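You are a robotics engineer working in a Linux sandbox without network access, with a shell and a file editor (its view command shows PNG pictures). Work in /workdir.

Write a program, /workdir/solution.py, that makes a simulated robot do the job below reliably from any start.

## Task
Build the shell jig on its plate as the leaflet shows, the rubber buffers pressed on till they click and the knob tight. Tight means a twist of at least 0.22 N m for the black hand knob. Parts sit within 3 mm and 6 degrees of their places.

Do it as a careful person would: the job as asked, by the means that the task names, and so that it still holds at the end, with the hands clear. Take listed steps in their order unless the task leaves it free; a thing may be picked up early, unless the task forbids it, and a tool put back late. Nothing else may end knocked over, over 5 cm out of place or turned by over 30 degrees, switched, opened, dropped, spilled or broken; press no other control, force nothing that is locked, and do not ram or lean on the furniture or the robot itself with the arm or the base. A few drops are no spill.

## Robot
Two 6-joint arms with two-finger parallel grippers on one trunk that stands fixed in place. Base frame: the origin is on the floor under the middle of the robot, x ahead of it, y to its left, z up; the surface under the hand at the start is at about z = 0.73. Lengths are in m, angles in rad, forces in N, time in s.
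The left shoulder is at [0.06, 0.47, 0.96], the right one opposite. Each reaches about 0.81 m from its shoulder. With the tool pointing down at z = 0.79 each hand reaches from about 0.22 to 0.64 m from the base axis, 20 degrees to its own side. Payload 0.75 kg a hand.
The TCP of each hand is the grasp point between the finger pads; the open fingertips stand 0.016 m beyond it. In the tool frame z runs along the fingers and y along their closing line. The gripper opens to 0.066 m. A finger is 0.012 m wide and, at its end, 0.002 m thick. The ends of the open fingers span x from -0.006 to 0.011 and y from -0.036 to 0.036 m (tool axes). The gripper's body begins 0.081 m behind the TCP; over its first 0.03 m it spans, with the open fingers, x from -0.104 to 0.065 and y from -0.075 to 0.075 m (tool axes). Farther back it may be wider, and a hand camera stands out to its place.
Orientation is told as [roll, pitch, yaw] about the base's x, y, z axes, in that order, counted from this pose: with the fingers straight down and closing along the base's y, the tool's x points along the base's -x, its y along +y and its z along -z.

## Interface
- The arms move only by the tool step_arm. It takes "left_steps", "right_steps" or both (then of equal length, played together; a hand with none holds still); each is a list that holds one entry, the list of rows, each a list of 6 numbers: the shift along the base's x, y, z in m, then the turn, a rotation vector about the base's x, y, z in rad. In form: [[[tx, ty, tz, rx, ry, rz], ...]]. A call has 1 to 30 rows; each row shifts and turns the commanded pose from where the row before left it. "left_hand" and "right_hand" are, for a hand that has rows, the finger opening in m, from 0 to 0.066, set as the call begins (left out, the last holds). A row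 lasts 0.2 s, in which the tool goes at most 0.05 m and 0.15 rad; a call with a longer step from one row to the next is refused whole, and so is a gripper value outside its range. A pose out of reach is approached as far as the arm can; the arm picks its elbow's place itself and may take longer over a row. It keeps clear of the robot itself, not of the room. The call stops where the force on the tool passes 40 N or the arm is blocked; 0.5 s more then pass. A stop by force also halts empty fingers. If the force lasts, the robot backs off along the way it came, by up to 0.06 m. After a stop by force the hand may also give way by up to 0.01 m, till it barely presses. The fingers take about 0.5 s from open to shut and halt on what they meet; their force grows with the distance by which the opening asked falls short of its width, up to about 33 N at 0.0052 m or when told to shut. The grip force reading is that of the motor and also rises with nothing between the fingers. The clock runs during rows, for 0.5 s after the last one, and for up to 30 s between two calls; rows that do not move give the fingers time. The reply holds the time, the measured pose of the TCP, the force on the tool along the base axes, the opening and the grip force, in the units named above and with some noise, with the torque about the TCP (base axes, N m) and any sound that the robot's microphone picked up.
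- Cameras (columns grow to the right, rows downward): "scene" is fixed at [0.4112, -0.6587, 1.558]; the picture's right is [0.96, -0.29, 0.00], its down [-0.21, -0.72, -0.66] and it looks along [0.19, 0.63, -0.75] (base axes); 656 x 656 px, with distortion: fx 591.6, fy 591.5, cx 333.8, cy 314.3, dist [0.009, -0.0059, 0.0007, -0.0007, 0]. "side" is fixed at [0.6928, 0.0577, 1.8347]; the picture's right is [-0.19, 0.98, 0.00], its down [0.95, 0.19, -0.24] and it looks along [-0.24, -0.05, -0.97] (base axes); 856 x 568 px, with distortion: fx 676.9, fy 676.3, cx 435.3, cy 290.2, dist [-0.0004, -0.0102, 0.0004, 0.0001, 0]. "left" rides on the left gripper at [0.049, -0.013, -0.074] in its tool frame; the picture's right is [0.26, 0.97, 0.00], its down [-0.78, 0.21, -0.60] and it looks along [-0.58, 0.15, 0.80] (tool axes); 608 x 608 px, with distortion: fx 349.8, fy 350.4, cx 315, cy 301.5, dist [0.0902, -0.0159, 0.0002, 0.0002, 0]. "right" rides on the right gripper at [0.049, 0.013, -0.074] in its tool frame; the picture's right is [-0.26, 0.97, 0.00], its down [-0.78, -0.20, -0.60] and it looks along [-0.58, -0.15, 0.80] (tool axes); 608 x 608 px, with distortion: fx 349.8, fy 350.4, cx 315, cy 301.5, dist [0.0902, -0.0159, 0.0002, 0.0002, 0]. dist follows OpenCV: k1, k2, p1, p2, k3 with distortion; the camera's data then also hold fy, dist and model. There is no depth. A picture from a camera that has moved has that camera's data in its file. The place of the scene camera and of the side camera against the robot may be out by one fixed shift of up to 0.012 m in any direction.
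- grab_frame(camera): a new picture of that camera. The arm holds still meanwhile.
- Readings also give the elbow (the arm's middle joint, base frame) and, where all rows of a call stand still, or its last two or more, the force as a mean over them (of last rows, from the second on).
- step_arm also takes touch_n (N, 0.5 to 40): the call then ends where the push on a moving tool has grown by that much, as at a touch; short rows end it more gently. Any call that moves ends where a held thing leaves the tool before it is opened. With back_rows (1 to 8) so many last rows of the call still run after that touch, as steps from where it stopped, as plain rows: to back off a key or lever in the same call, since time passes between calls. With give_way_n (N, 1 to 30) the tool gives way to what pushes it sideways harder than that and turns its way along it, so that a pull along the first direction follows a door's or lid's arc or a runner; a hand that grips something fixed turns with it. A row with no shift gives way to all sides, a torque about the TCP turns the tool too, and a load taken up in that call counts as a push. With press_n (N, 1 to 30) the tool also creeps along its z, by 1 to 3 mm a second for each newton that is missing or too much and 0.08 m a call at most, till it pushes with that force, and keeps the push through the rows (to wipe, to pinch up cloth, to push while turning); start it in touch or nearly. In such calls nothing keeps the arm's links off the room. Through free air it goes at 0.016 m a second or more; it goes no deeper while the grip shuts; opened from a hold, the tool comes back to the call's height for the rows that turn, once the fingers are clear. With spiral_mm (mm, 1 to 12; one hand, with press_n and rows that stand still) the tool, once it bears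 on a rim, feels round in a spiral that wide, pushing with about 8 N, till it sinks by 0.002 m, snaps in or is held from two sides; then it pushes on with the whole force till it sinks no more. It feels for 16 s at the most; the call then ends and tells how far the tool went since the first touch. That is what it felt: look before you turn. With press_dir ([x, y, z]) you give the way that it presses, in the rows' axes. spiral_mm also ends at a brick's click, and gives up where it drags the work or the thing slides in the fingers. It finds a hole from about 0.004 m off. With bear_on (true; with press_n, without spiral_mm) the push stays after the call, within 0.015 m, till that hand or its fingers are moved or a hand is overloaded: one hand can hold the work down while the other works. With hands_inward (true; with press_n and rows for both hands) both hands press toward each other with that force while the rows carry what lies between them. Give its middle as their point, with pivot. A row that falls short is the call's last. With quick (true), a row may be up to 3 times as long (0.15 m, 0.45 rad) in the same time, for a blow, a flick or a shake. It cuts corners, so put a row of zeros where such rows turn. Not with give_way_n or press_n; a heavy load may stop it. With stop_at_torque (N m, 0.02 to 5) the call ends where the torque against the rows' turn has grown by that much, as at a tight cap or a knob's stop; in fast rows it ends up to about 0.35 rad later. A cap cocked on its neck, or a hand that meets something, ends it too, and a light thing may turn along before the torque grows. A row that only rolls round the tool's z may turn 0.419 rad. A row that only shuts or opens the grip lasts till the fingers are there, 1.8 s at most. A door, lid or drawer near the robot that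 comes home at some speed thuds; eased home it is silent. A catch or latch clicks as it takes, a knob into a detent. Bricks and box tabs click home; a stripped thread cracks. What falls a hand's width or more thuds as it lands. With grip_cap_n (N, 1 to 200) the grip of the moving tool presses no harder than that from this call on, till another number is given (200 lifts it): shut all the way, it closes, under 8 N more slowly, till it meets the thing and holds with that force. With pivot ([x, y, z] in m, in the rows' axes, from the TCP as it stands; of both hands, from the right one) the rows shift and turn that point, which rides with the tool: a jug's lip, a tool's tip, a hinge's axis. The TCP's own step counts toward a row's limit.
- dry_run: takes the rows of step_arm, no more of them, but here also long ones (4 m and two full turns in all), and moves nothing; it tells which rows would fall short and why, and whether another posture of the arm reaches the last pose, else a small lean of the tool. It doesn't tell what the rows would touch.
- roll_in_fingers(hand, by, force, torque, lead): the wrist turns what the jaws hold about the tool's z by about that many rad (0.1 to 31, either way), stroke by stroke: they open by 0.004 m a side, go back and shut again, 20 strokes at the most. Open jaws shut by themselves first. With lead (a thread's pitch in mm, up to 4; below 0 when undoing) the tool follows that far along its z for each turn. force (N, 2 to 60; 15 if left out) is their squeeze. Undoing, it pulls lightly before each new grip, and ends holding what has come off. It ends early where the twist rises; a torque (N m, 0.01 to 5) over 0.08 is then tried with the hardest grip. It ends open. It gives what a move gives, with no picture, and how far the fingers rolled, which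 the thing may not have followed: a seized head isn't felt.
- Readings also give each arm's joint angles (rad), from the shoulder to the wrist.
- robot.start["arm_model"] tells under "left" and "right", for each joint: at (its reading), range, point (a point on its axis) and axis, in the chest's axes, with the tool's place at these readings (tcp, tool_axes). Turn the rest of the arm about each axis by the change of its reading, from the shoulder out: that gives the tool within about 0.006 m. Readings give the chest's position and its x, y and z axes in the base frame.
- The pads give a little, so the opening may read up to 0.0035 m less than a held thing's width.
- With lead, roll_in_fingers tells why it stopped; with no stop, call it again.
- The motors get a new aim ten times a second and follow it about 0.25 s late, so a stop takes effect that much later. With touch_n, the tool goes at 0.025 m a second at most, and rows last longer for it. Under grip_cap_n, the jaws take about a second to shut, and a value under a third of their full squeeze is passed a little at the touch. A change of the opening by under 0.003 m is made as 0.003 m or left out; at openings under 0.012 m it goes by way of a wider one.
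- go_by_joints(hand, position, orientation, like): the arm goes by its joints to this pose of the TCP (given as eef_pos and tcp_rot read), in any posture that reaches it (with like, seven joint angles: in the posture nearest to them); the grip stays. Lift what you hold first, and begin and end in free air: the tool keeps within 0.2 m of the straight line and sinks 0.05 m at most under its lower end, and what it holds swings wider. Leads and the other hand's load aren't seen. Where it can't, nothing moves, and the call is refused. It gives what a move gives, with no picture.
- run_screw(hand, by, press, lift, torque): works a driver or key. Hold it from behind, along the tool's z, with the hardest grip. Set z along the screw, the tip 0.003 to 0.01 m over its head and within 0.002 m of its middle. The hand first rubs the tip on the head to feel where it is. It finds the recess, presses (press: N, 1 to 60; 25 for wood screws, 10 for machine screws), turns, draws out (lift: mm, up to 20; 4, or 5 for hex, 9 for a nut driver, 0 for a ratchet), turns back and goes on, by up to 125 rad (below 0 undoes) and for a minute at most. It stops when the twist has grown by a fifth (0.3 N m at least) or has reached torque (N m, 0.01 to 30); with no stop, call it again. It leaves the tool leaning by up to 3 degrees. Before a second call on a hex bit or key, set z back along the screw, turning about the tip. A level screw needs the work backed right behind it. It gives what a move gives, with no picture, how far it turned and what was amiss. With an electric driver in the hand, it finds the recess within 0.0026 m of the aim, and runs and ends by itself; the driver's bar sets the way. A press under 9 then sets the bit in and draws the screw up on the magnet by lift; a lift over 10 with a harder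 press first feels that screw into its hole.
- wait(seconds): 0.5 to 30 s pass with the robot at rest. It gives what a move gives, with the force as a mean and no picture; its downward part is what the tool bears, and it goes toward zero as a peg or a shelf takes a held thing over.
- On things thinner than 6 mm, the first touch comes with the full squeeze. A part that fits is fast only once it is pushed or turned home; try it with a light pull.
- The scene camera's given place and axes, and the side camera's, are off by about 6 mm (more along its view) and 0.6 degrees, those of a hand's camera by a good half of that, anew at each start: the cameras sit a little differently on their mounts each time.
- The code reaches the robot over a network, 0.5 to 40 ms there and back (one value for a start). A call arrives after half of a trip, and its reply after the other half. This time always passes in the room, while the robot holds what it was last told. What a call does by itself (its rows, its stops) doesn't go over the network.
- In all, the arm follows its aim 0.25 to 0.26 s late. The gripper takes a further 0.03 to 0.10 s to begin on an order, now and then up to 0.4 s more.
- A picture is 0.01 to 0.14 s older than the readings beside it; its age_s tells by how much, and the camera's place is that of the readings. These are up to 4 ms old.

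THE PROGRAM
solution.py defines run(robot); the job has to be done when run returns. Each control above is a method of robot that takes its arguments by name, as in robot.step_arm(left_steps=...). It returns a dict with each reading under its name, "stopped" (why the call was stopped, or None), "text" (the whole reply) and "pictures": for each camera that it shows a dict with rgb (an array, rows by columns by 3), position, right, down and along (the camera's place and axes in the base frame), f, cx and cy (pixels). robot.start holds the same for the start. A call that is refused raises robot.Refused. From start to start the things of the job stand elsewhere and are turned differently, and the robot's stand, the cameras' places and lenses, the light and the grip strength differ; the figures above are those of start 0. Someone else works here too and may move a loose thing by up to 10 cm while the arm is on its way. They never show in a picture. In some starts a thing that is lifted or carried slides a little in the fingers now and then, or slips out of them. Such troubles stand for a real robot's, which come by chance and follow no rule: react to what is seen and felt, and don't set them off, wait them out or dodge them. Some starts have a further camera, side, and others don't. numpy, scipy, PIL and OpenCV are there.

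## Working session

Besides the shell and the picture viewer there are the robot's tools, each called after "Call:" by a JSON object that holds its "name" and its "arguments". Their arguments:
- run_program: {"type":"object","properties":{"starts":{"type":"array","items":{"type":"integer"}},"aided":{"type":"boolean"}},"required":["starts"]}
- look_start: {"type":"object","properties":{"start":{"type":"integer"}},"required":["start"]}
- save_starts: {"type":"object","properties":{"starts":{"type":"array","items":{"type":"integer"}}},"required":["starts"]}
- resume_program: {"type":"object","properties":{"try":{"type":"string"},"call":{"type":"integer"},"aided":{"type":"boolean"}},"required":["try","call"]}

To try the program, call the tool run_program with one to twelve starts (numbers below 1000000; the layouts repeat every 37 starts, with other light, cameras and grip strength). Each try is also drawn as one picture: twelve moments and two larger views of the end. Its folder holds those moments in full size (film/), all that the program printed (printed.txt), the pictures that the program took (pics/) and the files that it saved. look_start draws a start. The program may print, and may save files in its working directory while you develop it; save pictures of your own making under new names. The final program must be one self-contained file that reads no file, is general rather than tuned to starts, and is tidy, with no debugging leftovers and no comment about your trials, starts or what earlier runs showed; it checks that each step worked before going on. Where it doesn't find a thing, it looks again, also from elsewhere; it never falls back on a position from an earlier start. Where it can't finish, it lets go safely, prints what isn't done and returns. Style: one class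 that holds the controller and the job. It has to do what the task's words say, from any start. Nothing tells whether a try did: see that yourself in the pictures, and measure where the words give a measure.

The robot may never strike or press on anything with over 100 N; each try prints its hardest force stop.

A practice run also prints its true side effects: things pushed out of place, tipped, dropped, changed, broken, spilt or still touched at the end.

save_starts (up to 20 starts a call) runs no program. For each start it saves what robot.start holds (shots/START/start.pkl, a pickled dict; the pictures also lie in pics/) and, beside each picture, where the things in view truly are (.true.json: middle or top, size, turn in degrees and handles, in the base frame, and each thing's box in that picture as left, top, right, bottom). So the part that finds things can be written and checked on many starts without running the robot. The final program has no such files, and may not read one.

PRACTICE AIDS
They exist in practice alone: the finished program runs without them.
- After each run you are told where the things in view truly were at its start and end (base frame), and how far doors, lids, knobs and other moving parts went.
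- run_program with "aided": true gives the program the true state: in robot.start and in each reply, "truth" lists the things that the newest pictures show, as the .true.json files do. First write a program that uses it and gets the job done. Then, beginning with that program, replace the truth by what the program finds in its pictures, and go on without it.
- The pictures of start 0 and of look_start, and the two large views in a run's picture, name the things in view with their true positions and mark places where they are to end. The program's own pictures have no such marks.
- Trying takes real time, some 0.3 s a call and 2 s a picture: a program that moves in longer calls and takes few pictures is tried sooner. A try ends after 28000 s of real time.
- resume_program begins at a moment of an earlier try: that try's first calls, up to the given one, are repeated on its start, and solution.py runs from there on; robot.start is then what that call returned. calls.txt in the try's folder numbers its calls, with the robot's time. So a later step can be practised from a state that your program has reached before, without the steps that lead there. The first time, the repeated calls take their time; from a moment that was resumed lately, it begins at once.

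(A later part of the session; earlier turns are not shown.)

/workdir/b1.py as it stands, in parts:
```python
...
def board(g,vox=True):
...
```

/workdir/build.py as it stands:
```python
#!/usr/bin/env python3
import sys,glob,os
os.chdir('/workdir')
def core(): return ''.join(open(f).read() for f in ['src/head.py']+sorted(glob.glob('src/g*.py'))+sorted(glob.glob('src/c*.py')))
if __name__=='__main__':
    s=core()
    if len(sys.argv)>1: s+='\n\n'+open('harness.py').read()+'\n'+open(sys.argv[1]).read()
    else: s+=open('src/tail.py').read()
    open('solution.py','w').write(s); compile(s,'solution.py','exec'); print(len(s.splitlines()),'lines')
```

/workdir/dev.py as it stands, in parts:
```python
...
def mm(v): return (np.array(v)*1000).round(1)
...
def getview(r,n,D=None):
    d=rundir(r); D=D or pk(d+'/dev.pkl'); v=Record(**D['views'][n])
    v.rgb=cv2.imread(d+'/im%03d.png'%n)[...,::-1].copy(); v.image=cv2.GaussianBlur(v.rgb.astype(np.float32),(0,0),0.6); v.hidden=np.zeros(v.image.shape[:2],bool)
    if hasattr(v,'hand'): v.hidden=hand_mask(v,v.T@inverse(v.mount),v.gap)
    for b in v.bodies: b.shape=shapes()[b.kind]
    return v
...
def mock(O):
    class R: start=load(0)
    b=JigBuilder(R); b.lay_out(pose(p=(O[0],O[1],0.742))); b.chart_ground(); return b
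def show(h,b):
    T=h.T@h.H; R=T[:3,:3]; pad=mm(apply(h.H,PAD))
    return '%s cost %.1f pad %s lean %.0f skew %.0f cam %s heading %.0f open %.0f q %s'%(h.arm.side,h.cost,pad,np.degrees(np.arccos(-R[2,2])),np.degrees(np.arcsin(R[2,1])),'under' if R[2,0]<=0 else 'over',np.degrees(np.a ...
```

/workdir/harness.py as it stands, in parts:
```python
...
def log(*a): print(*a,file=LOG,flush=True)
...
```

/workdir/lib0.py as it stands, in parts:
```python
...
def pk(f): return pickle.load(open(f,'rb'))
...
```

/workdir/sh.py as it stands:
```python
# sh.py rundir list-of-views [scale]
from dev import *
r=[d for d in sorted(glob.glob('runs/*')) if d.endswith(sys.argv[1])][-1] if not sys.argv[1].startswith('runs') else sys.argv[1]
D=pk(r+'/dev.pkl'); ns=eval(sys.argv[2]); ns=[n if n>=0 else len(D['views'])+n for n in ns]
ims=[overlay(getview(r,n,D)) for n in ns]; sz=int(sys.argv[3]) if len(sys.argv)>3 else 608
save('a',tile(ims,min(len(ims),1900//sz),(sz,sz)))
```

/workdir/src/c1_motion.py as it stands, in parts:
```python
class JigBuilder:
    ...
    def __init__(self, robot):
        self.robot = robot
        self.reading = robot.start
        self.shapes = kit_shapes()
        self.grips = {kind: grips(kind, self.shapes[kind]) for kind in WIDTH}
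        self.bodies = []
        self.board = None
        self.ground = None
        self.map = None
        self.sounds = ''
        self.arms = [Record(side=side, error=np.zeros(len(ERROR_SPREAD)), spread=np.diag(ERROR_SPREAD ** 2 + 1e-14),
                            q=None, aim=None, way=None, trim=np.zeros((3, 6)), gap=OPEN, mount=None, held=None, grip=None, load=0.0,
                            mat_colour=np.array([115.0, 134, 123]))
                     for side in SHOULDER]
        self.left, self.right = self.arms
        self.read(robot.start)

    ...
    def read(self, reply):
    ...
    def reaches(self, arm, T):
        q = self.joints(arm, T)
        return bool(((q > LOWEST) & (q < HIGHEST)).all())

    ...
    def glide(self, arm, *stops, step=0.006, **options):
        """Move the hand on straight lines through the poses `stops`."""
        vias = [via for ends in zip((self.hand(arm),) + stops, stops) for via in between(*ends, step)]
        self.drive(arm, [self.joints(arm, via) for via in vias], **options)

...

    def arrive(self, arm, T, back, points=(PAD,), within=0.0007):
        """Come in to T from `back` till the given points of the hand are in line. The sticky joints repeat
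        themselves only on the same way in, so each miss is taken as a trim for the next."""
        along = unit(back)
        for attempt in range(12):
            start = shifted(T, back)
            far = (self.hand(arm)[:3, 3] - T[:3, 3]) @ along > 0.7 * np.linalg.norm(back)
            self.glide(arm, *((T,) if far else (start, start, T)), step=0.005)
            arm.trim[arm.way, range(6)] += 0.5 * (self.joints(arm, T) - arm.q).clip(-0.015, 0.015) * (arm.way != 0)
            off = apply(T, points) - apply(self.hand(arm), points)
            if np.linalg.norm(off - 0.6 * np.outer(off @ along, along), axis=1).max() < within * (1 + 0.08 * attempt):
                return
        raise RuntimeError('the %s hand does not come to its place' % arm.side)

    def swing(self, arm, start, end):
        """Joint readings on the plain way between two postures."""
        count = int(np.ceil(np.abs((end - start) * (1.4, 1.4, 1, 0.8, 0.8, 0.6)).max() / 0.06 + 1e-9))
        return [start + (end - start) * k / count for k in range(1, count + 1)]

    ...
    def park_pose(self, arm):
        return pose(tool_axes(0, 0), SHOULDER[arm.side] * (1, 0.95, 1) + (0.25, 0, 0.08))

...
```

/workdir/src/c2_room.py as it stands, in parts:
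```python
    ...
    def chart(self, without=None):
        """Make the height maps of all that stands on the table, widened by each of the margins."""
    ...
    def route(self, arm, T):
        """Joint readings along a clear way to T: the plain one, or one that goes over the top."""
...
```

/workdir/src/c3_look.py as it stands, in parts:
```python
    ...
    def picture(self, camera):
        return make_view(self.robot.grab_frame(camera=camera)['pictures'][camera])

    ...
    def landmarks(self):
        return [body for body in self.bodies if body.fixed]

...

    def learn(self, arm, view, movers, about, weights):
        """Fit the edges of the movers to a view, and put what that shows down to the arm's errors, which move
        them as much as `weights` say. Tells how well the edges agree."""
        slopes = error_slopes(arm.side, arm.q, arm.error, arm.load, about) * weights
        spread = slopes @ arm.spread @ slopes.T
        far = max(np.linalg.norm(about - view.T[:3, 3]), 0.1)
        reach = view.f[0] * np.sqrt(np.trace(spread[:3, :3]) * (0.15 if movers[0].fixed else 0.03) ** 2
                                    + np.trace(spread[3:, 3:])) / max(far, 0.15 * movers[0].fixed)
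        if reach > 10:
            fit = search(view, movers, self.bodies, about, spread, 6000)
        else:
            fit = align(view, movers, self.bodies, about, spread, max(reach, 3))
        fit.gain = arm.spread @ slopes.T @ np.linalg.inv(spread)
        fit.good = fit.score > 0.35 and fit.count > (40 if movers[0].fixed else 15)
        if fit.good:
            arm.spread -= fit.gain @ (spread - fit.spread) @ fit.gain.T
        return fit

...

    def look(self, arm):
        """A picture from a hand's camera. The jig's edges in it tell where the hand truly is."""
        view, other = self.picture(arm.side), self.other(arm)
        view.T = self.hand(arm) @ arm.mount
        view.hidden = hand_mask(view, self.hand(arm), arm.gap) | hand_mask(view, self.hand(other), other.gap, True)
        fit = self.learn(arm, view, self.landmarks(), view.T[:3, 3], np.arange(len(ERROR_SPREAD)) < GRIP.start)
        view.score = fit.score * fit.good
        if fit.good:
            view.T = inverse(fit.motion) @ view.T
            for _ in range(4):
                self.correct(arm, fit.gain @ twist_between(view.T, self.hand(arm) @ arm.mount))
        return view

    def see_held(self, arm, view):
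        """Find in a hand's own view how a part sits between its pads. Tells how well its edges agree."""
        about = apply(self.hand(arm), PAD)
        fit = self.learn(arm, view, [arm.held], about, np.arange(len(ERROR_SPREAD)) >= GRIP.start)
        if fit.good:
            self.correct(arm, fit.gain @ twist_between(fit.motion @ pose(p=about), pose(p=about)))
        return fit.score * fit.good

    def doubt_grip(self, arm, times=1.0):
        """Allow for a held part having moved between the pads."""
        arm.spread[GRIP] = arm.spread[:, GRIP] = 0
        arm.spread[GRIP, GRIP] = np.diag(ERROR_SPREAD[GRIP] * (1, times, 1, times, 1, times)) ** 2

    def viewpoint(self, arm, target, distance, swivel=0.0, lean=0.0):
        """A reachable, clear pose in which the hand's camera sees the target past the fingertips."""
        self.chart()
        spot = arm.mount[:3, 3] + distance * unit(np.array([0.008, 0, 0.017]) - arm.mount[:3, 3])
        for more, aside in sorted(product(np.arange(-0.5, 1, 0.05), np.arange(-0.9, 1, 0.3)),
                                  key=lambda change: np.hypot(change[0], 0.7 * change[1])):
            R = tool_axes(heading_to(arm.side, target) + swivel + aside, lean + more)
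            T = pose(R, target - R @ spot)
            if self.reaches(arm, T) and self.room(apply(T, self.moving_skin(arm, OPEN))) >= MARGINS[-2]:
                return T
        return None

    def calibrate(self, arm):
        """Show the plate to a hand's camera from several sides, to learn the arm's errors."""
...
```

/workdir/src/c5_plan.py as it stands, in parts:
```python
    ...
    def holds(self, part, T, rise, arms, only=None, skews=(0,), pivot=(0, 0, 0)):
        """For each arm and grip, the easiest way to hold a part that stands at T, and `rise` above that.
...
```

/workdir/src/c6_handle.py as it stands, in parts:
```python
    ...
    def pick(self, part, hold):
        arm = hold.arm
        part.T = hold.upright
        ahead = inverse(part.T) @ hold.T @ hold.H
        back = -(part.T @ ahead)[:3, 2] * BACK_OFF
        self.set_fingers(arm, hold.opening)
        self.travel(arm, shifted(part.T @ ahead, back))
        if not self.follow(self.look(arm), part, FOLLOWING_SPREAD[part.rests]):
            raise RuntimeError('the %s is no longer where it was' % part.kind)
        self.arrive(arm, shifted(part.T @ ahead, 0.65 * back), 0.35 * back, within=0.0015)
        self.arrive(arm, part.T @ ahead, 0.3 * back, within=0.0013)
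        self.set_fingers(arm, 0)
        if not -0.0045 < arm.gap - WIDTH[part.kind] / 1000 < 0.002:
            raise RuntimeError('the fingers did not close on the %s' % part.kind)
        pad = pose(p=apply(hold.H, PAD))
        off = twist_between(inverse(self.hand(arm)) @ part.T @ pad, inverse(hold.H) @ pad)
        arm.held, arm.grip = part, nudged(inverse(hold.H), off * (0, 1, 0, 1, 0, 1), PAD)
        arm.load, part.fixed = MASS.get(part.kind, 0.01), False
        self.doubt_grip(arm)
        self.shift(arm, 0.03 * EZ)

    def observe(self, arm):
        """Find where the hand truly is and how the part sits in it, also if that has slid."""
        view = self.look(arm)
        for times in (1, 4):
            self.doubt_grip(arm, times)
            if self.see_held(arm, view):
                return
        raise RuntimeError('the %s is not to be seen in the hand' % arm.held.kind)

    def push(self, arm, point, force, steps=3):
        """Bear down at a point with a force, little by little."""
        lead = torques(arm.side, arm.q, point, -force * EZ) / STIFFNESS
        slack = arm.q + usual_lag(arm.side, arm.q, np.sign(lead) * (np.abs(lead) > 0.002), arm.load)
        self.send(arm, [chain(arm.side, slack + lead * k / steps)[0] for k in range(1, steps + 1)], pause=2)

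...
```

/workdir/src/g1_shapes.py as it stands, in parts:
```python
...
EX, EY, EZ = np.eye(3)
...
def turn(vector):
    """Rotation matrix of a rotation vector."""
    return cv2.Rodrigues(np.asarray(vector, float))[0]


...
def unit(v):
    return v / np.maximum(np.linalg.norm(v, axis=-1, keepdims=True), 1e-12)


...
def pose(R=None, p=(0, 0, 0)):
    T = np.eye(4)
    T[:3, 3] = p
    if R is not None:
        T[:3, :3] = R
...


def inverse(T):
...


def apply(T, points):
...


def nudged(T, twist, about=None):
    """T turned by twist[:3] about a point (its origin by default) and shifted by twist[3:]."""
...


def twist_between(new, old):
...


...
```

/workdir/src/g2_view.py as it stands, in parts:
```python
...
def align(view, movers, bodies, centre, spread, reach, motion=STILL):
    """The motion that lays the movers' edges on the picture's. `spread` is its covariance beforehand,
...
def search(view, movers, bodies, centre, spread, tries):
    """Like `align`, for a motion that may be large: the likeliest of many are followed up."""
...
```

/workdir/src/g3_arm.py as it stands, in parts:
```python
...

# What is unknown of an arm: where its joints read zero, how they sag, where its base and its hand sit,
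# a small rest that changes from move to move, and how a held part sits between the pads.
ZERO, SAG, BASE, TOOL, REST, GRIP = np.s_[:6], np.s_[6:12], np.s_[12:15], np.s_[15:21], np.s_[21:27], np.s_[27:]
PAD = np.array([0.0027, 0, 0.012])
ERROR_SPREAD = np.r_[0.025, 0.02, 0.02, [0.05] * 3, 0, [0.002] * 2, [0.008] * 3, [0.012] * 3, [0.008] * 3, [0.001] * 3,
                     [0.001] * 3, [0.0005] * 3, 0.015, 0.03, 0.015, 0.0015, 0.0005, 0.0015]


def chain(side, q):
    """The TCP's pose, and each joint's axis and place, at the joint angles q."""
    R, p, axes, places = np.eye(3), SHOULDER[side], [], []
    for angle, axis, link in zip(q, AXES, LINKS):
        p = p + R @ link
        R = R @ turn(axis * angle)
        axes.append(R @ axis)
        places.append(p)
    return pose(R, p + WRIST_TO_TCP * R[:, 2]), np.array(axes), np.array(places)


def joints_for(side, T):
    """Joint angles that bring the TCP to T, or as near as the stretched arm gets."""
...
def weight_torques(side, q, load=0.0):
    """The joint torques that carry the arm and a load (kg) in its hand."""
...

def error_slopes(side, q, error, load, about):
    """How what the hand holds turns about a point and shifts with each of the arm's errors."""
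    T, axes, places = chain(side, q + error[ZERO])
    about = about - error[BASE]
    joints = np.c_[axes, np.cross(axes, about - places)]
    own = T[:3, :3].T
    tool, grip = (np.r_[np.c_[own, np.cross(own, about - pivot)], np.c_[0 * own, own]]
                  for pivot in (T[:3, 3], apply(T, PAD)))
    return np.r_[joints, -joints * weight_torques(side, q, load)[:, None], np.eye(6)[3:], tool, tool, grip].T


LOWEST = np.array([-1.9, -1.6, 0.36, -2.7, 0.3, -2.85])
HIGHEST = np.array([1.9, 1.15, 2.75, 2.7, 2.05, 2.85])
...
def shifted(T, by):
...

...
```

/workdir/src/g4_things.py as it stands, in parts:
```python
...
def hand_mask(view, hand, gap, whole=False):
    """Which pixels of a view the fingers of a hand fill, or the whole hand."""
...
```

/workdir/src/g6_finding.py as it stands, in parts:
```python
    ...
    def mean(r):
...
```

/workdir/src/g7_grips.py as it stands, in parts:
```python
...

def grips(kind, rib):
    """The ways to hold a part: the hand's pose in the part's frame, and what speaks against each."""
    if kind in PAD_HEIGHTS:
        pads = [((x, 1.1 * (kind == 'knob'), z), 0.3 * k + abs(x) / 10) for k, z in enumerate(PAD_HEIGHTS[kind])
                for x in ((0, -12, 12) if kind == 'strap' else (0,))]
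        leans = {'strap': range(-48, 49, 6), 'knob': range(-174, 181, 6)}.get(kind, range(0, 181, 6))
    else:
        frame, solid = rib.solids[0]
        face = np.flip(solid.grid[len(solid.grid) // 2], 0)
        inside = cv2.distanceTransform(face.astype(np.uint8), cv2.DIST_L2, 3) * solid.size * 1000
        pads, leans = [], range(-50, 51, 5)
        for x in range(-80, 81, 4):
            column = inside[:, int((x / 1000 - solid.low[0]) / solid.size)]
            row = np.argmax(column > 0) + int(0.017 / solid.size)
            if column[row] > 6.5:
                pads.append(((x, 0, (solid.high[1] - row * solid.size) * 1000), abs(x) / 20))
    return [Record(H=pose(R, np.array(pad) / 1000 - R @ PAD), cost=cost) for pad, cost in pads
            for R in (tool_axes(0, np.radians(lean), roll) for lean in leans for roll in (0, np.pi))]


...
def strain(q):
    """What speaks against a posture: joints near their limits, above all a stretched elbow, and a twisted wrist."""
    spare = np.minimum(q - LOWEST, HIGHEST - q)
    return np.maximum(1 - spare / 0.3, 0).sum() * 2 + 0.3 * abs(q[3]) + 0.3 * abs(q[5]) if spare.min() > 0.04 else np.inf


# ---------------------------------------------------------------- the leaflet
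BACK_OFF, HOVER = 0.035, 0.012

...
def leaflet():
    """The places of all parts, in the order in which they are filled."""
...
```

```bash
cd /workdir && sed -n '9,48p' runs/017_start6/log.txt | cut -c1-130; echo; sed -n '9,19p' runs/017_start80/log.txt | cut -c1-130; echo; tail -32 runs/017_start94/log.txt | head -20| cut -c1-130; grep -h "long rib pad" runs/017_start2/log.txt; grep -h SOUND runs/017*/log.txt | cut -d' ' -f6- | sort | uniq -c
```

```text
[17 109s] long rib pad [16.0 0.0 112.5] lean 30.0
[20 125s] look left im 7 score 0.65 corr [5.9 -3.0 4.5 0.3 -0.7 -3.2]
[20 125s]   follow long rib True [-0.2 -0.5 0.1 -0.0 -0.0 0.1]
[21 128s]   arrive 1 to [3.2 -0.0 -0.3 -0.8 -0.5 0.1]
[22 130s]   arrive 1 to [0.2 2.6 1.0 0.1 0.7 -0.7]
[24 135s] gap 0.0115 33.3
[29 162s] look left im 8 score 0.67 corr [2.2 0.3 3.3 -0.9 0.0 -0.7]
[29 162s]   held 0.58 grip [2.2 -5.4 0.6 0.4 -0.3 1.6]
[40 193s]   arrive 11 to [-0.9 1.2 -0.7 -0.0 0.6 1.1]
[43 205s]   lower to 4.0 left 9.1 calls 3 off [-22.5 -4.8 2.3 0.7 -5.1 9.1]
[45 209s] look left im 9 score 0.75 corr [0.4 -1.5 1.5 -0.6 -0.4 0.1]
[45 209s]   held 0.58 grip [1.4 21.4 0.6 -0.4 0.1 -0.5]
[50 235s]   arrive 5 to [0.8 -1.6 -3.9 -0.1 0.2 1.9]
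[53 248s]   lower to 4.0 left 9.9 calls 3 off [-20.2 0.4 0.0 0.8 -2.6 9.9]
[55 252s] look left im 10 score 0.75 corr [0.7 -0.9 0.9 -0.6 -0.0 -0.0]
[55 252s]   held 0.59 grip [0.8 26.0 0.3 0.1 0.1 0.6]
[59 265s]   arrive 4 to [-1.8 2.6 2.4 0.3 0.3 0.6]
[62 275s]   lower to 4.0 left 9.3 calls 3 off [-24.7 2.3 12.0 3.2 -3.5 9.3]
[64 279s] look left im 11 score 0.72 corr [0.2 -0.4 0.3 -0.2 0.3 -0.4]
[64 279s]   held 0.59 grip [15.8 39.4 -2.3 0.2 -0.0 0.9]
[66 286s]   arrive 2 to [-3.8 4.8 2.2 0.4 0.0 -0.7]
[69 298s]   lower to 4.0 left 8.1 calls 3 off [-24.7 6.6 7.8 1.7 -2.8 8.1]
[71 303s] look left im 12 score 0.73 corr [-0.7 -0.2 0.3 -0.3 -0.1 0.1]
[71 303s]   held 0.56 grip [-3.8 40.0 3.0 -0.1 0.0 0.5]
[74 316s]   arrive 3 to [-2.8 0.9 1.4 0.3 0.9 -1.1]
[77 326s]   lower to 4.0 left 7.7 calls 3 off [-21.7 3.0 6.0 0.8 -2.1 7.7]
[79 329s] look left im 13 score 0.74 corr [-0.4 -0.3 0.3 -0.2 -0.0 -0.1]
[79 329s]   held 0.64 grip [-2.0 46.6 -0.1 0.1 0.1 0.7]
[88 366s]   arrive 9 to [3.3 0.2 -1.2 -0.5 -0.8 0.2]
[91 376s]   lower to 4.0 left 7.0 calls 3 off [-16.3 2.5 4.4 0.5 -3.7 7.0]
[93 380s] look left im 14 score 0.74 corr [-0.8 -0.3 0.4 -0.0 0.0 -0.2]
[93 380s]   held 0.66 grip [-1.2 44.7 5.4 -0.2 -0.0 0.5]
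[100 407s]   arrive 7 to [-1.8 0.1 -2.3 -0.3 0.1 0.6]
[103 417s]   lower to 4.0 left 6.7 calls 3 off [-14.7 -1.0 1.7 0.2 -2.8 6.7]
[105 421s] look left im 15 score 0.74 corr [-0.4 -0.2 -0.1 -0.3 -0.0 -0.1]
[105 421s]   held 0.69 grip [-7.6 57.6 0.6 0.0 0.0 0.9]
[116 456s]   arrive 11 to [-3.0 -0.8 3.2 -0.1 -0.7 0.3]
[119 464s]   lower to 4.0 left 6.0 calls 3 off [-6.1 -8.2 -0.7 -0.0 -3.4 6.0]
[121 468s] look left im 16 score 0.72 corr [-0.9 0.0 0.2 -0.3 0.1 0.1]
[121 468s]   held 0.68 grip [-1.5 49.2 0.4 0.1 0.0 0.5]

[17 113s] long rib pad [-16.0 0.0 112.5] lean 30.0
[20 128s] look left im 7 score 0.65 corr [6.4 -1.9 1.7 -4.4 -0.6 -2.8]
[20 128s]   follow long rib True [0.1 0.3 0.7 0.1 0.1 -0.0]
[21 131s]   arrive 1 to [2.2 -1.1 -5.6 -0.7 0.2 -1.2]
[22 134s]   arrive 1 to [1.6 0.9 -5.6 0.4 0.5 0.1]
[24 141s] gap 0.0114 33.1
[29 169s] look left im 8 score 0.72 corr [1.4 -0.9 3.3 -0.7 -0.2 -0.5]
[29 169s]   held 0.71 grip [1.2 3.1 -1.9 -0.7 0.1 0.1]
Traceback (most recent call last):
  File "solution.py", line 1435, in run
    try: main(b)

[103 412s]   arrive 1 to [2.8 1.9 -0.3 -0.3 -0.4 0.5]
[104 414s]   lower to 48.6 left 2.3 calls 1 off [0.3 1.3 -3.3 0.0 -2.0 2.3]
[106 428s]   lower to -1.0 left 0.3 calls 2 off [2.6 5.0 2.3 -0.2 -0.4 0.3]
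[110 435s] look left im 20 score 0.70 corr [-0.3 -1.0 0.1 -0.4 0.9 -0.4]
[110 435s]   follow low rib True [-1.3 -0.5 1.4 0.3 0.1 -0.3]
[110 435s] CHECKPOINT rib4
[110 439s] low rib pad [0.0 0.0 99.8] lean 5.0
[114 450s] look left im 21 score 0.67 corr [-1.0 -0.8 1.4 0.0 -0.0 -0.1]
[114 450s]   follow low rib True [3.2 -1.3 0.0 0.2 0.2 0.0]
[115 452s]   arrive 1 to [2.7 3.3 1.4 0.1 -0.8 -0.5]
[116 453s]   arrive 1 to [1.5 3.3 1.3 0.5 -0.2 0.8]
[118 459s] gap 0.0112 33.5
[120 466s] look left im 22 score 0.71 corr [-0.9 -1.4 -1.3 -0.4 0.0 -0.0]
[120 466s]   held 0.62 grip [-4.6 1.9 -1.2 0.6 -0.7 1.6]
[124 472s]   arrive 4 to [1.0 1.6 0.1 0.2 -0.0 -1.0]
[125 473s]   lower to 107.0 left 0.1 calls 1 off [1.4 2.2 4.1 -0.2 0.6 0.1]
[126 477s]   lower to 66.6 left 0.5 calls 1 off [0.2 2.9 5.9 -0.1 -0.4 0.5]
[127 479s] look left im 23 score 0.71 corr [0.2 -0.4 -0.1 -0.2 0.1 -0.3]
[127 479s]   held 0.58 grip [-2.1 -0.5 5.8 0.1 -0.1 1.4]
[131 494s]   arrive 4 to [0.1 -1.2 -1.5 -0.7 -0.6 -0.1]
[16 120s] long rib pad [16.0 0.0 112.5] lean 20.0
```

```bash
cd /workdir && tail -14 runs/017_start94/log.txt | head -5| cut -c1-130; cat > t.py <<'EOF'
from dev import *
for r,a,z in (('017_start80',30,41),('017_start6',30,41)):
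  D=pk('runs/%s/dev.pkl'%r)
  for d in D['drives']:
    if a<=d.n<=z:
        T=chain(d.side,d.goal)[0]; print(d.n,d.rows,'way',d.way,'err',mm(d.q-d.goal),'lag',mm(d.aim-d.q),mm(twist_between(chain(d.side,d.q)[0],T)))
  print(d.goal.round(2))
print([ (np.bincount([int(l.split()[3]) for l in open(f) if ' arrive ' in l]).tolist()) for f in sorted(glob.glob('runs/017*/log.txt'))])
EOF
python3 t.py | sed 's/  */ /g'; python3 sh.py 017_start6 '[8,9,16]'
```

```text
[127 479s]   held 0.58 grip [-2.1 -0.5 5.8 0.1 -0.1 1.4]
[131 494s]   arrive 4 to [0.1 -1.2 -1.5 -0.7 -0.6 -0.1]
[132 497s]   lower to 48.6 left -1.1 calls 1 off [0.1 0.1 3.3 0.1 -0.9 -1.1]
[135 509s]   lower to -1.0 left 3.8 calls 3 off [-2.7 -0.3 -2.9 0.3 -1.5 3.8]
Traceback (most recent call last):
30 3 way [ 1 -1 1 -1 -1 1] err [ 1.4 2.2 -19.5 -7.9 5. 4.5] lag [ 1.5 -55.5 14.2 -7.5 -11.2 -1.1] [-13.7 -8.7 -4.9 1.6 -1.8 5.9]
31 5 way [-1 -1 1 -1 -1 1] err [ -0.1 -15. 7.4 -3.2 -4.8 0.5] lag [ -2.7 -39.1 -5.6 -8.1 -4.8 0.6] [-9.3 -8.4 1.6 0.2 -0.8 7.4]
32 2 way [ 0 1 -1 1 1 0] err [ 0. -1.6 -3.9 -3.2 0.7 2.5] lag [ 0. -12.9 -16.2 -6. -0.5 -2. ] [-5.4 -3.4 -2.5 0.2 -0.8 2.6]
33 6 way [ 0 -1 1 -1 -1 1] err [ 0.4 -4.1 -2.1 -1.2 2.5 0.5] lag [ -0.3 -42.9 0.5 -8.4 -9.8 0.1] [-3.1 -2.8 -1.2 0.1 -0.1 3.3]
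34 6 way [ 0 -1 1 -1 -1 1] err [ 0.3 -7.7 17.2 0.8 -6.4 5.5] lag [ 0. -36.2 -19.6 -9.7 -1.5 -5.5] [ 2.6 0.1 -1.7 -0.8 1.1 -0.9]
35 7 way [ 0 -1 1 -1 -1 1] err [ -0.1 -7.1 12.6 2.7 -11.3 0.5] lag [ 0.4 -33.8 -20.8 -12. 5.8 -2.9] [-0.4 -5.6 4.3 0.7 0.3 0.4]
36 6 way [ 0 -1 1 -1 -1 1] err [ 0.1 -4.4 -14.6 -1.2 9.4 2.5] lag [ -0.2 -32.9 0. -9.5 -9.2 -5.2] [-6.8 -9.4 -6.1 0.7 -0.8 7.6]
37 2 way [ 0 1 1 1 -1 -1] err [-0.1 -1.2 12.1 -3.2 -7. 5.5] lag [ 0.2 -12.3 -19.7 -4.4 2.6 -8.5] [-0.3 3. -1.9 -0.8 -0. -2.9]
38 7 way [ 0 -1 1 -1 -1 1] err [ 0.1 -1.9 11.8 -3.3 -3.8 0.5] lag [ -0.3 -33.3 -24.8 -6.9 2.6 -4.4] [ 0.9 7. 1.3 -1.2 0.3 -2.5]
39 7 way [ 0 -1 1 -1 -1 1] err [-0.2 0.1 -9.6 0.6 4.6 -4.5] lag [ 0.2 -33.9 -10.4 -9.1 -3.4 0.1] [-2.3 -2.6 1.8 0.6 -0.5 3. ]
40 6 way [ 0 -1 1 -1 -1 1] err [ 0.3 3.5 -32.2 -1.2 15.8 -8.5] lag [ -0.4 -38. 18.2 -7.7 -17.3 6.7] [-8.7 -7.3 0.9 1.7 -1.5 8.4]
41 2 way [ 0 -1 1 1 -1 1] err [ 0.2 -1.7 -1.7 -1.2 -4.3 4.5] lag [ 0.1 -34.9 -5.7 -4.8 -4.4 -2.3] [-5.1 -7.7 -1.9 1.1 -0.7 2. ]
[-0.58 1.02 0.55 -0.45 1.32 1.07]
30 3 way [ 1 1 -1 1 1 1] err [-0.7 -2.3 -3.2 -8.4 -0. 1.2] lag [ 3.6 -12.2 -16.9 -0.8 -0.6 1.5] [-10. -0.6 -2. -0.6 -2. 3.3]
31 6 way [ 0 -1 1 -1 -1 1] err [ -1. 2.2 -35.7 -4.8 20.5 -7.9] lag [ 0.7 -54.7 30. -10.4 -26.4 10.7] [-11.8 -6.1 -3. 0.4 -2.5 10.5]
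32 3 way [ 0 -1 1 1 -1 1] err [ -0.3 -7.1 3.1 -1.7 -10. 6. ] lag [ -0.5 -47.1 -1.2 -3.3 -3.5 0.8] [ -8.8 -12.8 -1.3 1.4 -1.3 4.1]
33 6 way [ 0 -1 1 -1 -1 1] err [ -0.1 -4.1 -19.9 -1.7 11.2 -4.1] lag [ -0. -46.4 20.3 -11.1 -19.8 7.8] [-8.8 -8.7 -1.4 0.8 -1.3 9.2]
34 2 way [ 0 1 1 1 -1 1] err [-1.2 -0.6 0.2 0.1 -2. 4.9] lag [ 1.1 -13.7 8.1 -4.1 -12.5 0.9] [-1.3 -4.2 -4.7 -0.1 -0.7 0.4]
35 6 way [ 1 -1 1 -1 -1 1] err [ 2.3 -10. 15.6 -2.1 -7.4 0.9] lag [ 0.7 -38.6 -7.9 -9.8 -5.9 2.3] [-2.4 -0.1 4.6 0.4 1.3 1.4]
36 6 way [-1 -1 1 -1 -1 1] err [ 0.5 -8.1 8.2 -3.1 -7.6 2.9] lag [ -3.3 -35.6 -7.6 -7.7 -2.2 -0.1] [-6.4 -5.3 1.1 0.5 -0.4 2.9]
37 6 way [ 0 -1 1 -1 -1 1] err [-0.5 -4.9 -4.2 5.1 1.6 -8.1] lag [ 1. -34.7 0.7 -14.4 -7.6 9.5] [ 0.2 -5.4 6. 0.9 0.1 4.1]
38 6 way [ 0 -1 1 -1 -1 1] err [ -0.7 -2.8 -24.5 2.1 14.6 -4.1] lag [ 0.1 -34.3 22.8 -13.9 -21.2 9.4] [ -5.8 -11.1 -3.3 1. -1. 9.5]
39 2 way [ 0 1 1 -1 -1 1] err [ -1.6 -9.7 21. -2.1 -17.6 7.9] lag [ 0.9 -3.8 -15.5 -10.8 3.6 -0.5] [-4.5 -6.5 -1.1 -0.3 -1. -0.2]
40 7 way [ 1 -1 1 -1 -1 1] err [ 1.3 -1.8 0.1 -1.7 2.8 0.9] lag [ -0. -33.7 -2.4 -10. -9. 2.4] [-1. 1.2 -0.7 -0. 0.6 1.1]
41 3 way [ 0 0 1 -1 -1 1] err [-2.2 -7.4 -9.9 -6.3 2.4 -5.4] lag [ 2.2 -26. 7.9 -4.7 -10. 8.4] [-13.5 -6.5 1.6 -0. -3. 8.6]
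[-0.52 0.87 0.91 -0.8 1.08 1.37]
[[0, 10, 3, 1, 2, 0, 1, 1], [0, 10, 2, 2, 0, 0, 1, 2, 0, 0, 1], [0, 11, 1, 1, 4, 1], [0, 2], [0, 9, 3, 1, 3, 0, 2], [0, 12, 2, 2, 2, 3, 1, 0, 1], [0, 9, 3, 3, 1, 0, 0, 1, 1], [0, 2, 1, 1, 1, 1, 0, 1, 0, 1, 0, 2], [0, 2], [0, 10, 1, 3, 3, 1]]
```

View /workdir/v/a.png

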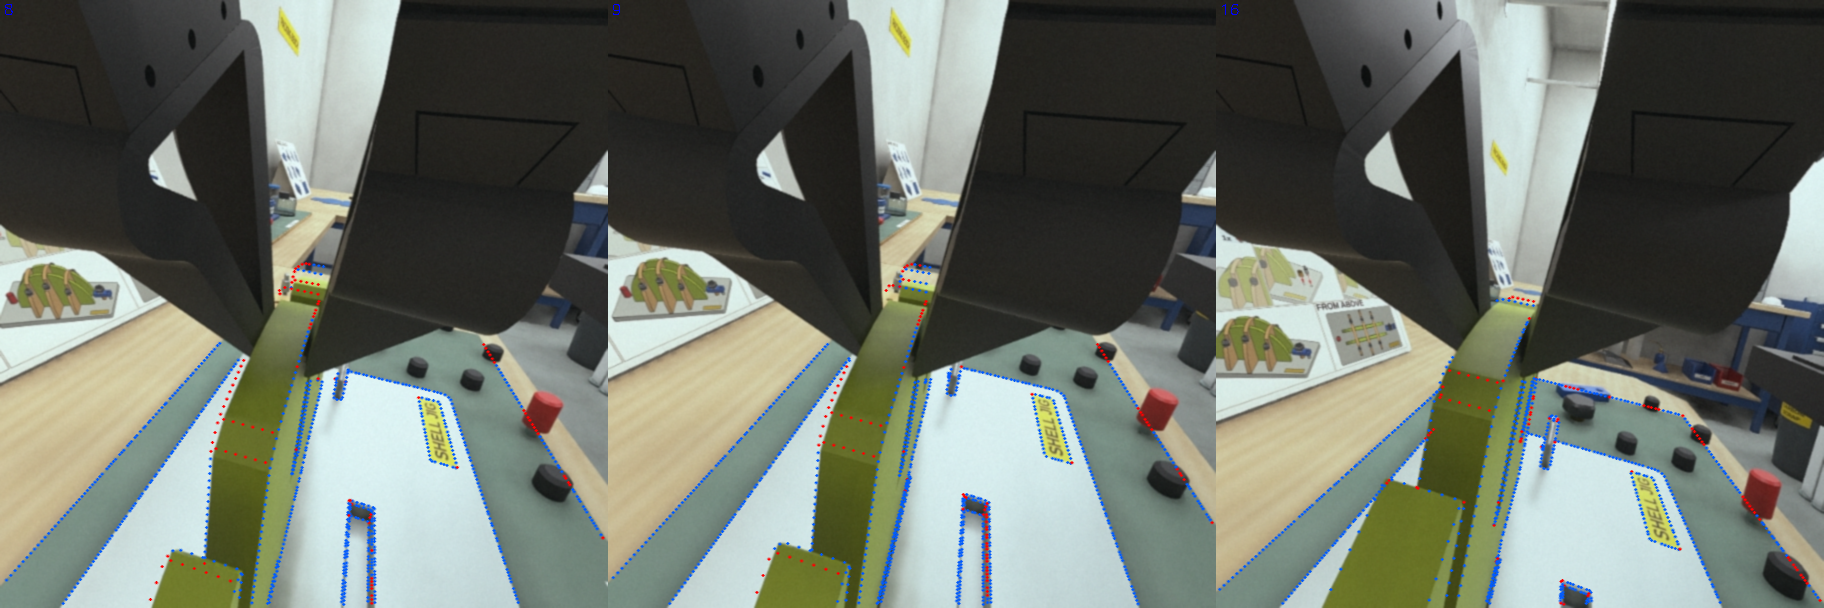

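```bash
cd /workdir && python3 - <<'EOF'
def sub(f,a,b):
    s=open(f).read(); assert a in s,(f,a); open(f,'w').write(s.replace(a,b,1))
def cut(f,a,b,new=''):
    s=open(f).read(); i=s.index(a); j=s.index(b,i) if b else len(s); open(f,'w').write(s[:i]+new+s[j:])
f='src/g3_arm.py'
cut(f,"# What is unknown of an arm","def chain(",'''PAD = np.array([0.0027, 0, 0.012])

# What is unknown of an arm: where its joints read zero, how they sag, where its base and its hand sit,
# and a small rest that changes from move to move.
ZERO, SAG, BASE, TOOL, REST = np.s_[:6], np.s_[6:12], np.s_[12:15], np.s_[15:21], np.s_[21:]
ERROR_SPREAD = np.r_[0.025, 0.02, 0.02, [0.05] * 3, 0, [0.002] * 2, [0.008] * 3, [0.012] * 3, [0.008] * 3, [0.001] * 3,
                     [0.001] * 3, [0.0005] * 3]


''')
sub(f,"0.1997\n\nPAD","0.1997\nPAD")
cut(f,"def error_slopes(","LOWEST =",'''def error_slopes(side, q, error, load, about):
    """How the hand turns about a point and shifts with each of the arm's errors."""
    T, axes, places = chain(side, q + error[ZERO])
    about = about - error[BASE]
    joints = np.c_[axes, np.cross(axes, about - places)]
    own = T[:3, :3].T
    tool = np.r_[np.c_[own, np.cross(own, about - T[:3, 3])], np.c_[0 * own, own]]
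    return np.r_[joints, -joints * weight_torques(side, q, load)[:, None], np.eye(6)[3:], tool, tool].T


''')
f='src/c3_look.py'
cut(f,"    def learn(","    def viewpoint(",'''    def look(self, arm):
        """A picture from a hand's camera. The jig's edges in it tell where the hand truly is, which is
        put down to the arm's errors."""
        view, other = self.picture(arm.side), self.other(arm)
        view.T = self.hand(arm) @ arm.mount
        view.hidden = hand_mask(view, self.hand(arm), arm.gap) | hand_mask(view, self.hand(other), other.gap, True)
        eye = view.T[:3, 3]
        slopes = error_slopes(arm.side, arm.q, arm.error, arm.load, eye)
        spread = slopes @ arm.spread @ slopes.T
        reach = view.f[0] * np.sqrt(np.trace(spread[:3, :3]) + np.trace(spread[3:, 3:]) / 0.15 ** 2)
        if reach > 10:
            fit = search(view, self.landmarks(), self.bodies, eye, spread, 6000)
        else:
            fit = align(view, self.landmarks(), self.bodies, eye, spread, max(reach, 3))
        view.score = fit.score * (fit.score > 0.35 and fit.count > 40)
        if view.score:
            gain = arm.spread @ slopes.T @ np.linalg.inv(spread)
            arm.spread -= gain @ (spread - fit.spread) @ gain.T
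            view.T = inverse(fit.motion) @ view.T
            for _ in range(4):
                arm.error += gain @ twist_between(view.T, self.hand(arm) @ arm.mount)
        return view

    def see_held(self, arm, view):
        """Find in a hand's own view how a part sits between its pads: about as it was taken, or else
        as it has slid. Tells how well its edges agree."""
        hand = self.hand(arm)
        arm.held.T = hand @ arm.taken
        axes, about = np.kron(np.eye(2), hand[:3, :3]), apply(hand, PAD)
        fit = align(view, [arm.held], self.bodies, about, axes @ GRIP_SPREAD @ axes.T, 6)
        slid = search(view, [arm.held], self.bodies, about, axes @ SLID_SPREAD @ axes.T, 6000)
        if slid.score > max(fit.score + 0.04, 0.4) and slid.count > 0.7 * fit.count:
            fit, arm.taken = slid, inverse(hand) @ slid.motion @ arm.held.T
        if fit.score > 0.35:
            arm.grip = inverse(hand) @ fit.motion @ arm.held.T
        arm.held.T = hand @ arm.grip
        return fit.score

''')
f='src/g7_grips.py'
sub(f,"\n\ndef grips(",'''# How far a part may sit from where it was taken, and how far if it has slid, as a twist about the pads.
GRIP_SPREAD = np.diag([0.012, 0.02, 0.012, 0.001, 0.0005, 0.001]) ** 2
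SLID_SPREAD = np.diag([0.012, 0.1, 0.012, 0.004, 0.0005, 0.004]) ** 2


def grips(''')
sub(f,'''    return np.maximum(1 - spare / 0.3, 0).sum() * 2 + 0.3 * abs(q[3]) + 0.3 * abs(q[5]) if spare.min() > 0.04 else np.inf
''','''    if spare.min() < 0.04:
        return np.inf
    return 2 * np.maximum(1 - spare / 0.3, 0).sum() + 1.2 / (spare[2] + 0.16) + 0.3 * (abs(q[3]) + abs(q[5]))
''')
sub(f,"0.035, 0.012","0.035, 0.02")
f='src/c1_motion.py'
sub(f,"held=None, grip=None,","held=None, taken=None, grip=None,")
cut(f,"    def arrive(","    def swing(",'''    def come_in(self, arm, T, back, about):
        """Move to T from `back`. Shoulder, elbow and wrist only follow the aim's scatter together if each has
        some way to go, so the hand also turns a little about one of its points."""
        goal = self.joints(arm, T)
        normal = np.r_[turn(EZ * goal[0])[:, 1], 0, 0, 0]
        scatter = np.abs(self.joints(arm, nudged(T, 0.003 * normal)) - goal) + 0.001
        starts = [shifted(nudged(T, angle * normal, apply(T, about)), back)
                  for angle in sorted(np.arange(-0.024, 0.025, 0.004), key=abs)]
        start = max(starts, key=lambda start: self.reaches(arm, start) * min(
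            2.5, *(np.abs(self.joints(arm, start) - goal) / scatter)[[1, 2, 4]]))
        self.glide(arm, start, start, T, step=0.005)

    def arrive(self, arm, T, back, points=(PAD,), within=0.0008):
        """Come in to T from `back` till the given points of the hand are in line. The sticky joints repeat
        themselves only on the same way in, so each miss is taken as a trim for the next."""
        along = unit(back)
        for attempt in range(12):
            self.come_in(arm, T, back, np.mean(points, axis=0))
            miss = (self.joints(arm, T) - arm.q).clip(-0.03, 0.03) * (arm.way != 0)
            arm.trim[arm.way, range(6)] += max(0.7 - 0.15 * attempt, 0.35) * miss
            off = apply(T, points) - apply(self.hand(arm), points)
            if np.linalg.norm(off - 0.7 * np.outer(off @ along, along), axis=1).max() < within * (1 + 0.1 * attempt):
                return
        raise RuntimeError('the %s hand does not come to its place' % arm.side)

''')
f='src/c6_handle.py'
sub(f,"""        self.doubt_grip(arm)
""","")
sub(f,"""        arm.load, part.fixed =""","""        arm.taken, arm.load, part.fixed = arm.grip,""")
cut(f,"        view = self.look(arm)\n        for times","    def push(",'''        if self.see_held(arm, self.look(arm)) < 0.35:
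            raise RuntimeError('the %s is not to be seen in the hand' % arm.held.kind)

''')
EOF
cat > t.py <<'EOF'
from dev import *
for r,ns in (('017_start6',(8,9,12,16)),('017_start80',(8,)),('017_start94',(8,11,14,15,18,22,23))):
  D=pk('runs/%s/dev.pkl'%r)
  for n in ns:
    v=getview('runs/'+r,n,D); held=[b for b in v.bodies if not b.fixed]
    if not held: continue
    p=held[0]; hand=v.hand; axes, about = np.kron(np.eye(2), hand[:3, :3]), apply(hand, PAD); t=time.time()
    fit = align(v, [p], v.bodies, about, axes @ GRIP_SPREAD @ axes.T, 6)
    slid = search(v, [p], v.bodies, about, axes @ SLID_SPREAD @ axes.T, 6000)
    f=lambda x:'%.2f %d %s sd %s'%(x.score,x.count,mm(axes.T@twist_between(x.motion@pose(p=about),pose(p=about))),mm(np.sqrt(np.diag(axes.T@x.spread@axes)))[[1,3,5]])
    print(r,n,p.kind,f(fit),'|',f(slid),'%.1f'%(time.time()-t))
b=mock((0.52,0.08)); pl=leaflet()[0]; part=b.bodies[4]; L=b.left; G=b.board.T@pl.T
for a in b.arms: a.q=joints_for(a.side,b.park_pose(a))
B=b.holds(part,G,0.03,[L]); A=b.holds(part,part.T,0.04,[L],B)
for k in sorted(A,key=lambda k:A[k].cost+B[k].cost)[:4]:
    print(show(A[k],b),'\n   ',show(B[k],b))
    L.q=b.joints(L,shifted(A[k].T@A[k].H,0.03*EZ)); L.held=part; L.grip=inverse(A[k].H); L.gap=0.0115; b.chart()
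    p=b.route(L,shifted(B[k].T,0.03*EZ)@A[k].H); print(p and len(p))
EOF
python3 t.py | sed 's/  */ /g'
```

```text
017_start6 8 long rib 0.62 262 [-0. 0.6 1.2 0.1 0. 1. ] sd [9.4 0.2 0.5] | 0.73 268 [ 0.9 40.7 0.4 0.8 0.3 5.3] sd [9. 0.3 0.5] 1.0
017_start6 9 long rib 0.59 264 [-0.1 3.1 -0.5 0.1 -0. -0.4] sd [9.5 0.2 0.5] | 0.66 270 [ 0. -6.5 2.8 0.8 0.1 2.8] sd [8.3 0.3 0.6] 1.0
017_start6 12 long rib 0.60 282 [-0.5 13. 1.4 0.4 -0.1 0.5] sd [9.2 0.3 0.5] | 0.69 289 [ 2.8 62.8 -2.1 1. 0.2 3.7] sd [9. 0.3 0.6] 1.0
017_start6 16 long rib 0.72 281 [-0.3 18.2 -1.5 0.7 0.1 0.6] sd [6.8 0.3 0.5] | 0.72 282 [-0.4 21.3 -1.8 0.8 0.1 0.7] sd [7.5 0.4 0.6] 1.0
017_start80 8 long rib 0.71 268 [ 0.1 -0.1 -0.2 -0. 0. 0. ] sd [7.7 0.2 0.4] | 0.70 269 [ 0.1 -0.4 -0.1 -0. 0. 0. ] sd [8.7 0.2 0.4] 1.3
017_start94 8 long rib 0.76 279 [-0. 0.1 -0. 0. 0. -0. ] sd [3.8 0.1 0.2] | 0.76 280 [-0. 0.1 -0. 0. 0. -0. ] sd [3.8 0.1 0.3] 1.1
017_start94 11 long rib 0.74 296 [ 0. -0. 0. 0. -0. -0.] sd [3.4 0.1 0.2] | 0.74 295 [ 0. 0. 0. -0. 0. 0.] sd [3.4 0.1 0.2] 1.1
017_start94 14 tall rib 0.67 244 [-0. -0.4 -0.5 -0. 0. 0.1] sd [8.2 0.2 0.4] | 0.67 244 [-0. -0.8 -0. -0. 0. 0.1] sd [9.2 0.2 0.5] 1.1
017_start94 15 tall rib 0.64 186 [ 0.1 -0.8 0.5 -0. -0. 0. ] sd [8.9 0.2 0.5] | 0.65 184 [ 0.7 -5.2 1.6 -0.1 0. 0.2] sd [10.2 0.3 0.6] 1.0
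017_start94 18 low rib 0.67 219 [ 0.2 0.8 -0.1 -0.1 0. 0.1] sd [6. 0.4 0.5] | 0.68 221 [ 0.4 0.9 -0.1 -0.2 0. 0.2] sd [6.3 0.4 0.6] 1.2
017_start94 22 low rib 0.61 188 [-1.7 -1. 4.9 0.1 -0.2 0.2] sd [6.4 0.2 0.6] | 0.65 188 [ 1. -2.4 5.1 0. 0.1 2. ] sd [6.5 0.2 0.8] 1.1
017_start94 23 low rib 0.59 169 [ 0.3 -0.4 0.3 -0. 0. 0.4] sd [9.7 0.2 0.7] | 0.60 173 [ 4.6 19.7 -3.4 -0. 0.4 2.2] sd [9.3 0.2 0.7] 0.9
left cost 2.3 pad [-16. 0. 112.5] lean 20 skew 0 cam under heading -0 open 24 q [-0.12 0.22 1.98 0.07 0.6 -0.18] 
 left cost 4.1 pad [-16. 0. 112.5] lean 20 skew 0 cam under heading -90 open 24 q [-0.56 0.91 0.76 -0.31 1.3 1.07]
35
left cost 2.3 pad [ 16. 0. 112.5] lean 20 skew -0 cam under heading 0 open 24 q [-0.12 0.22 1.98 0.07 0.6 -0.18] 
 left cost 4.1 pad [ 16. 0. 112.5] lean 20 skew -0 cam under heading -90 open 24 q [-0.56 0.91 0.76 -0.31 1.3 1.07]
35
left cost 2.6 pad [-20. 0. 111.3] lean 20 skew 0 cam under heading -0 open 24 q [-0.12 0.21 1.99 0.08 0.59 -0.18] 
 left cost 4.1 pad [-20. 0. 111.3] lean 20 skew 0 cam under heading -90 open 24 q [-0.56 0.9 0.79 -0.31 1.28 1.08]
34
left cost 2.6 pad [ 20. 0. 111.3] lean 20 skew -0 cam under heading 0 open 24 q [-0.12 0.21 1.99 0.08 0.59 -0.18] 
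 left cost 4.1 pad [ 20. 0. 111.3] lean 20 skew -0 cam under heading -90 open 24 q [-0.56 0.9 0.79 -0.31 1.28 1.08]
34
```

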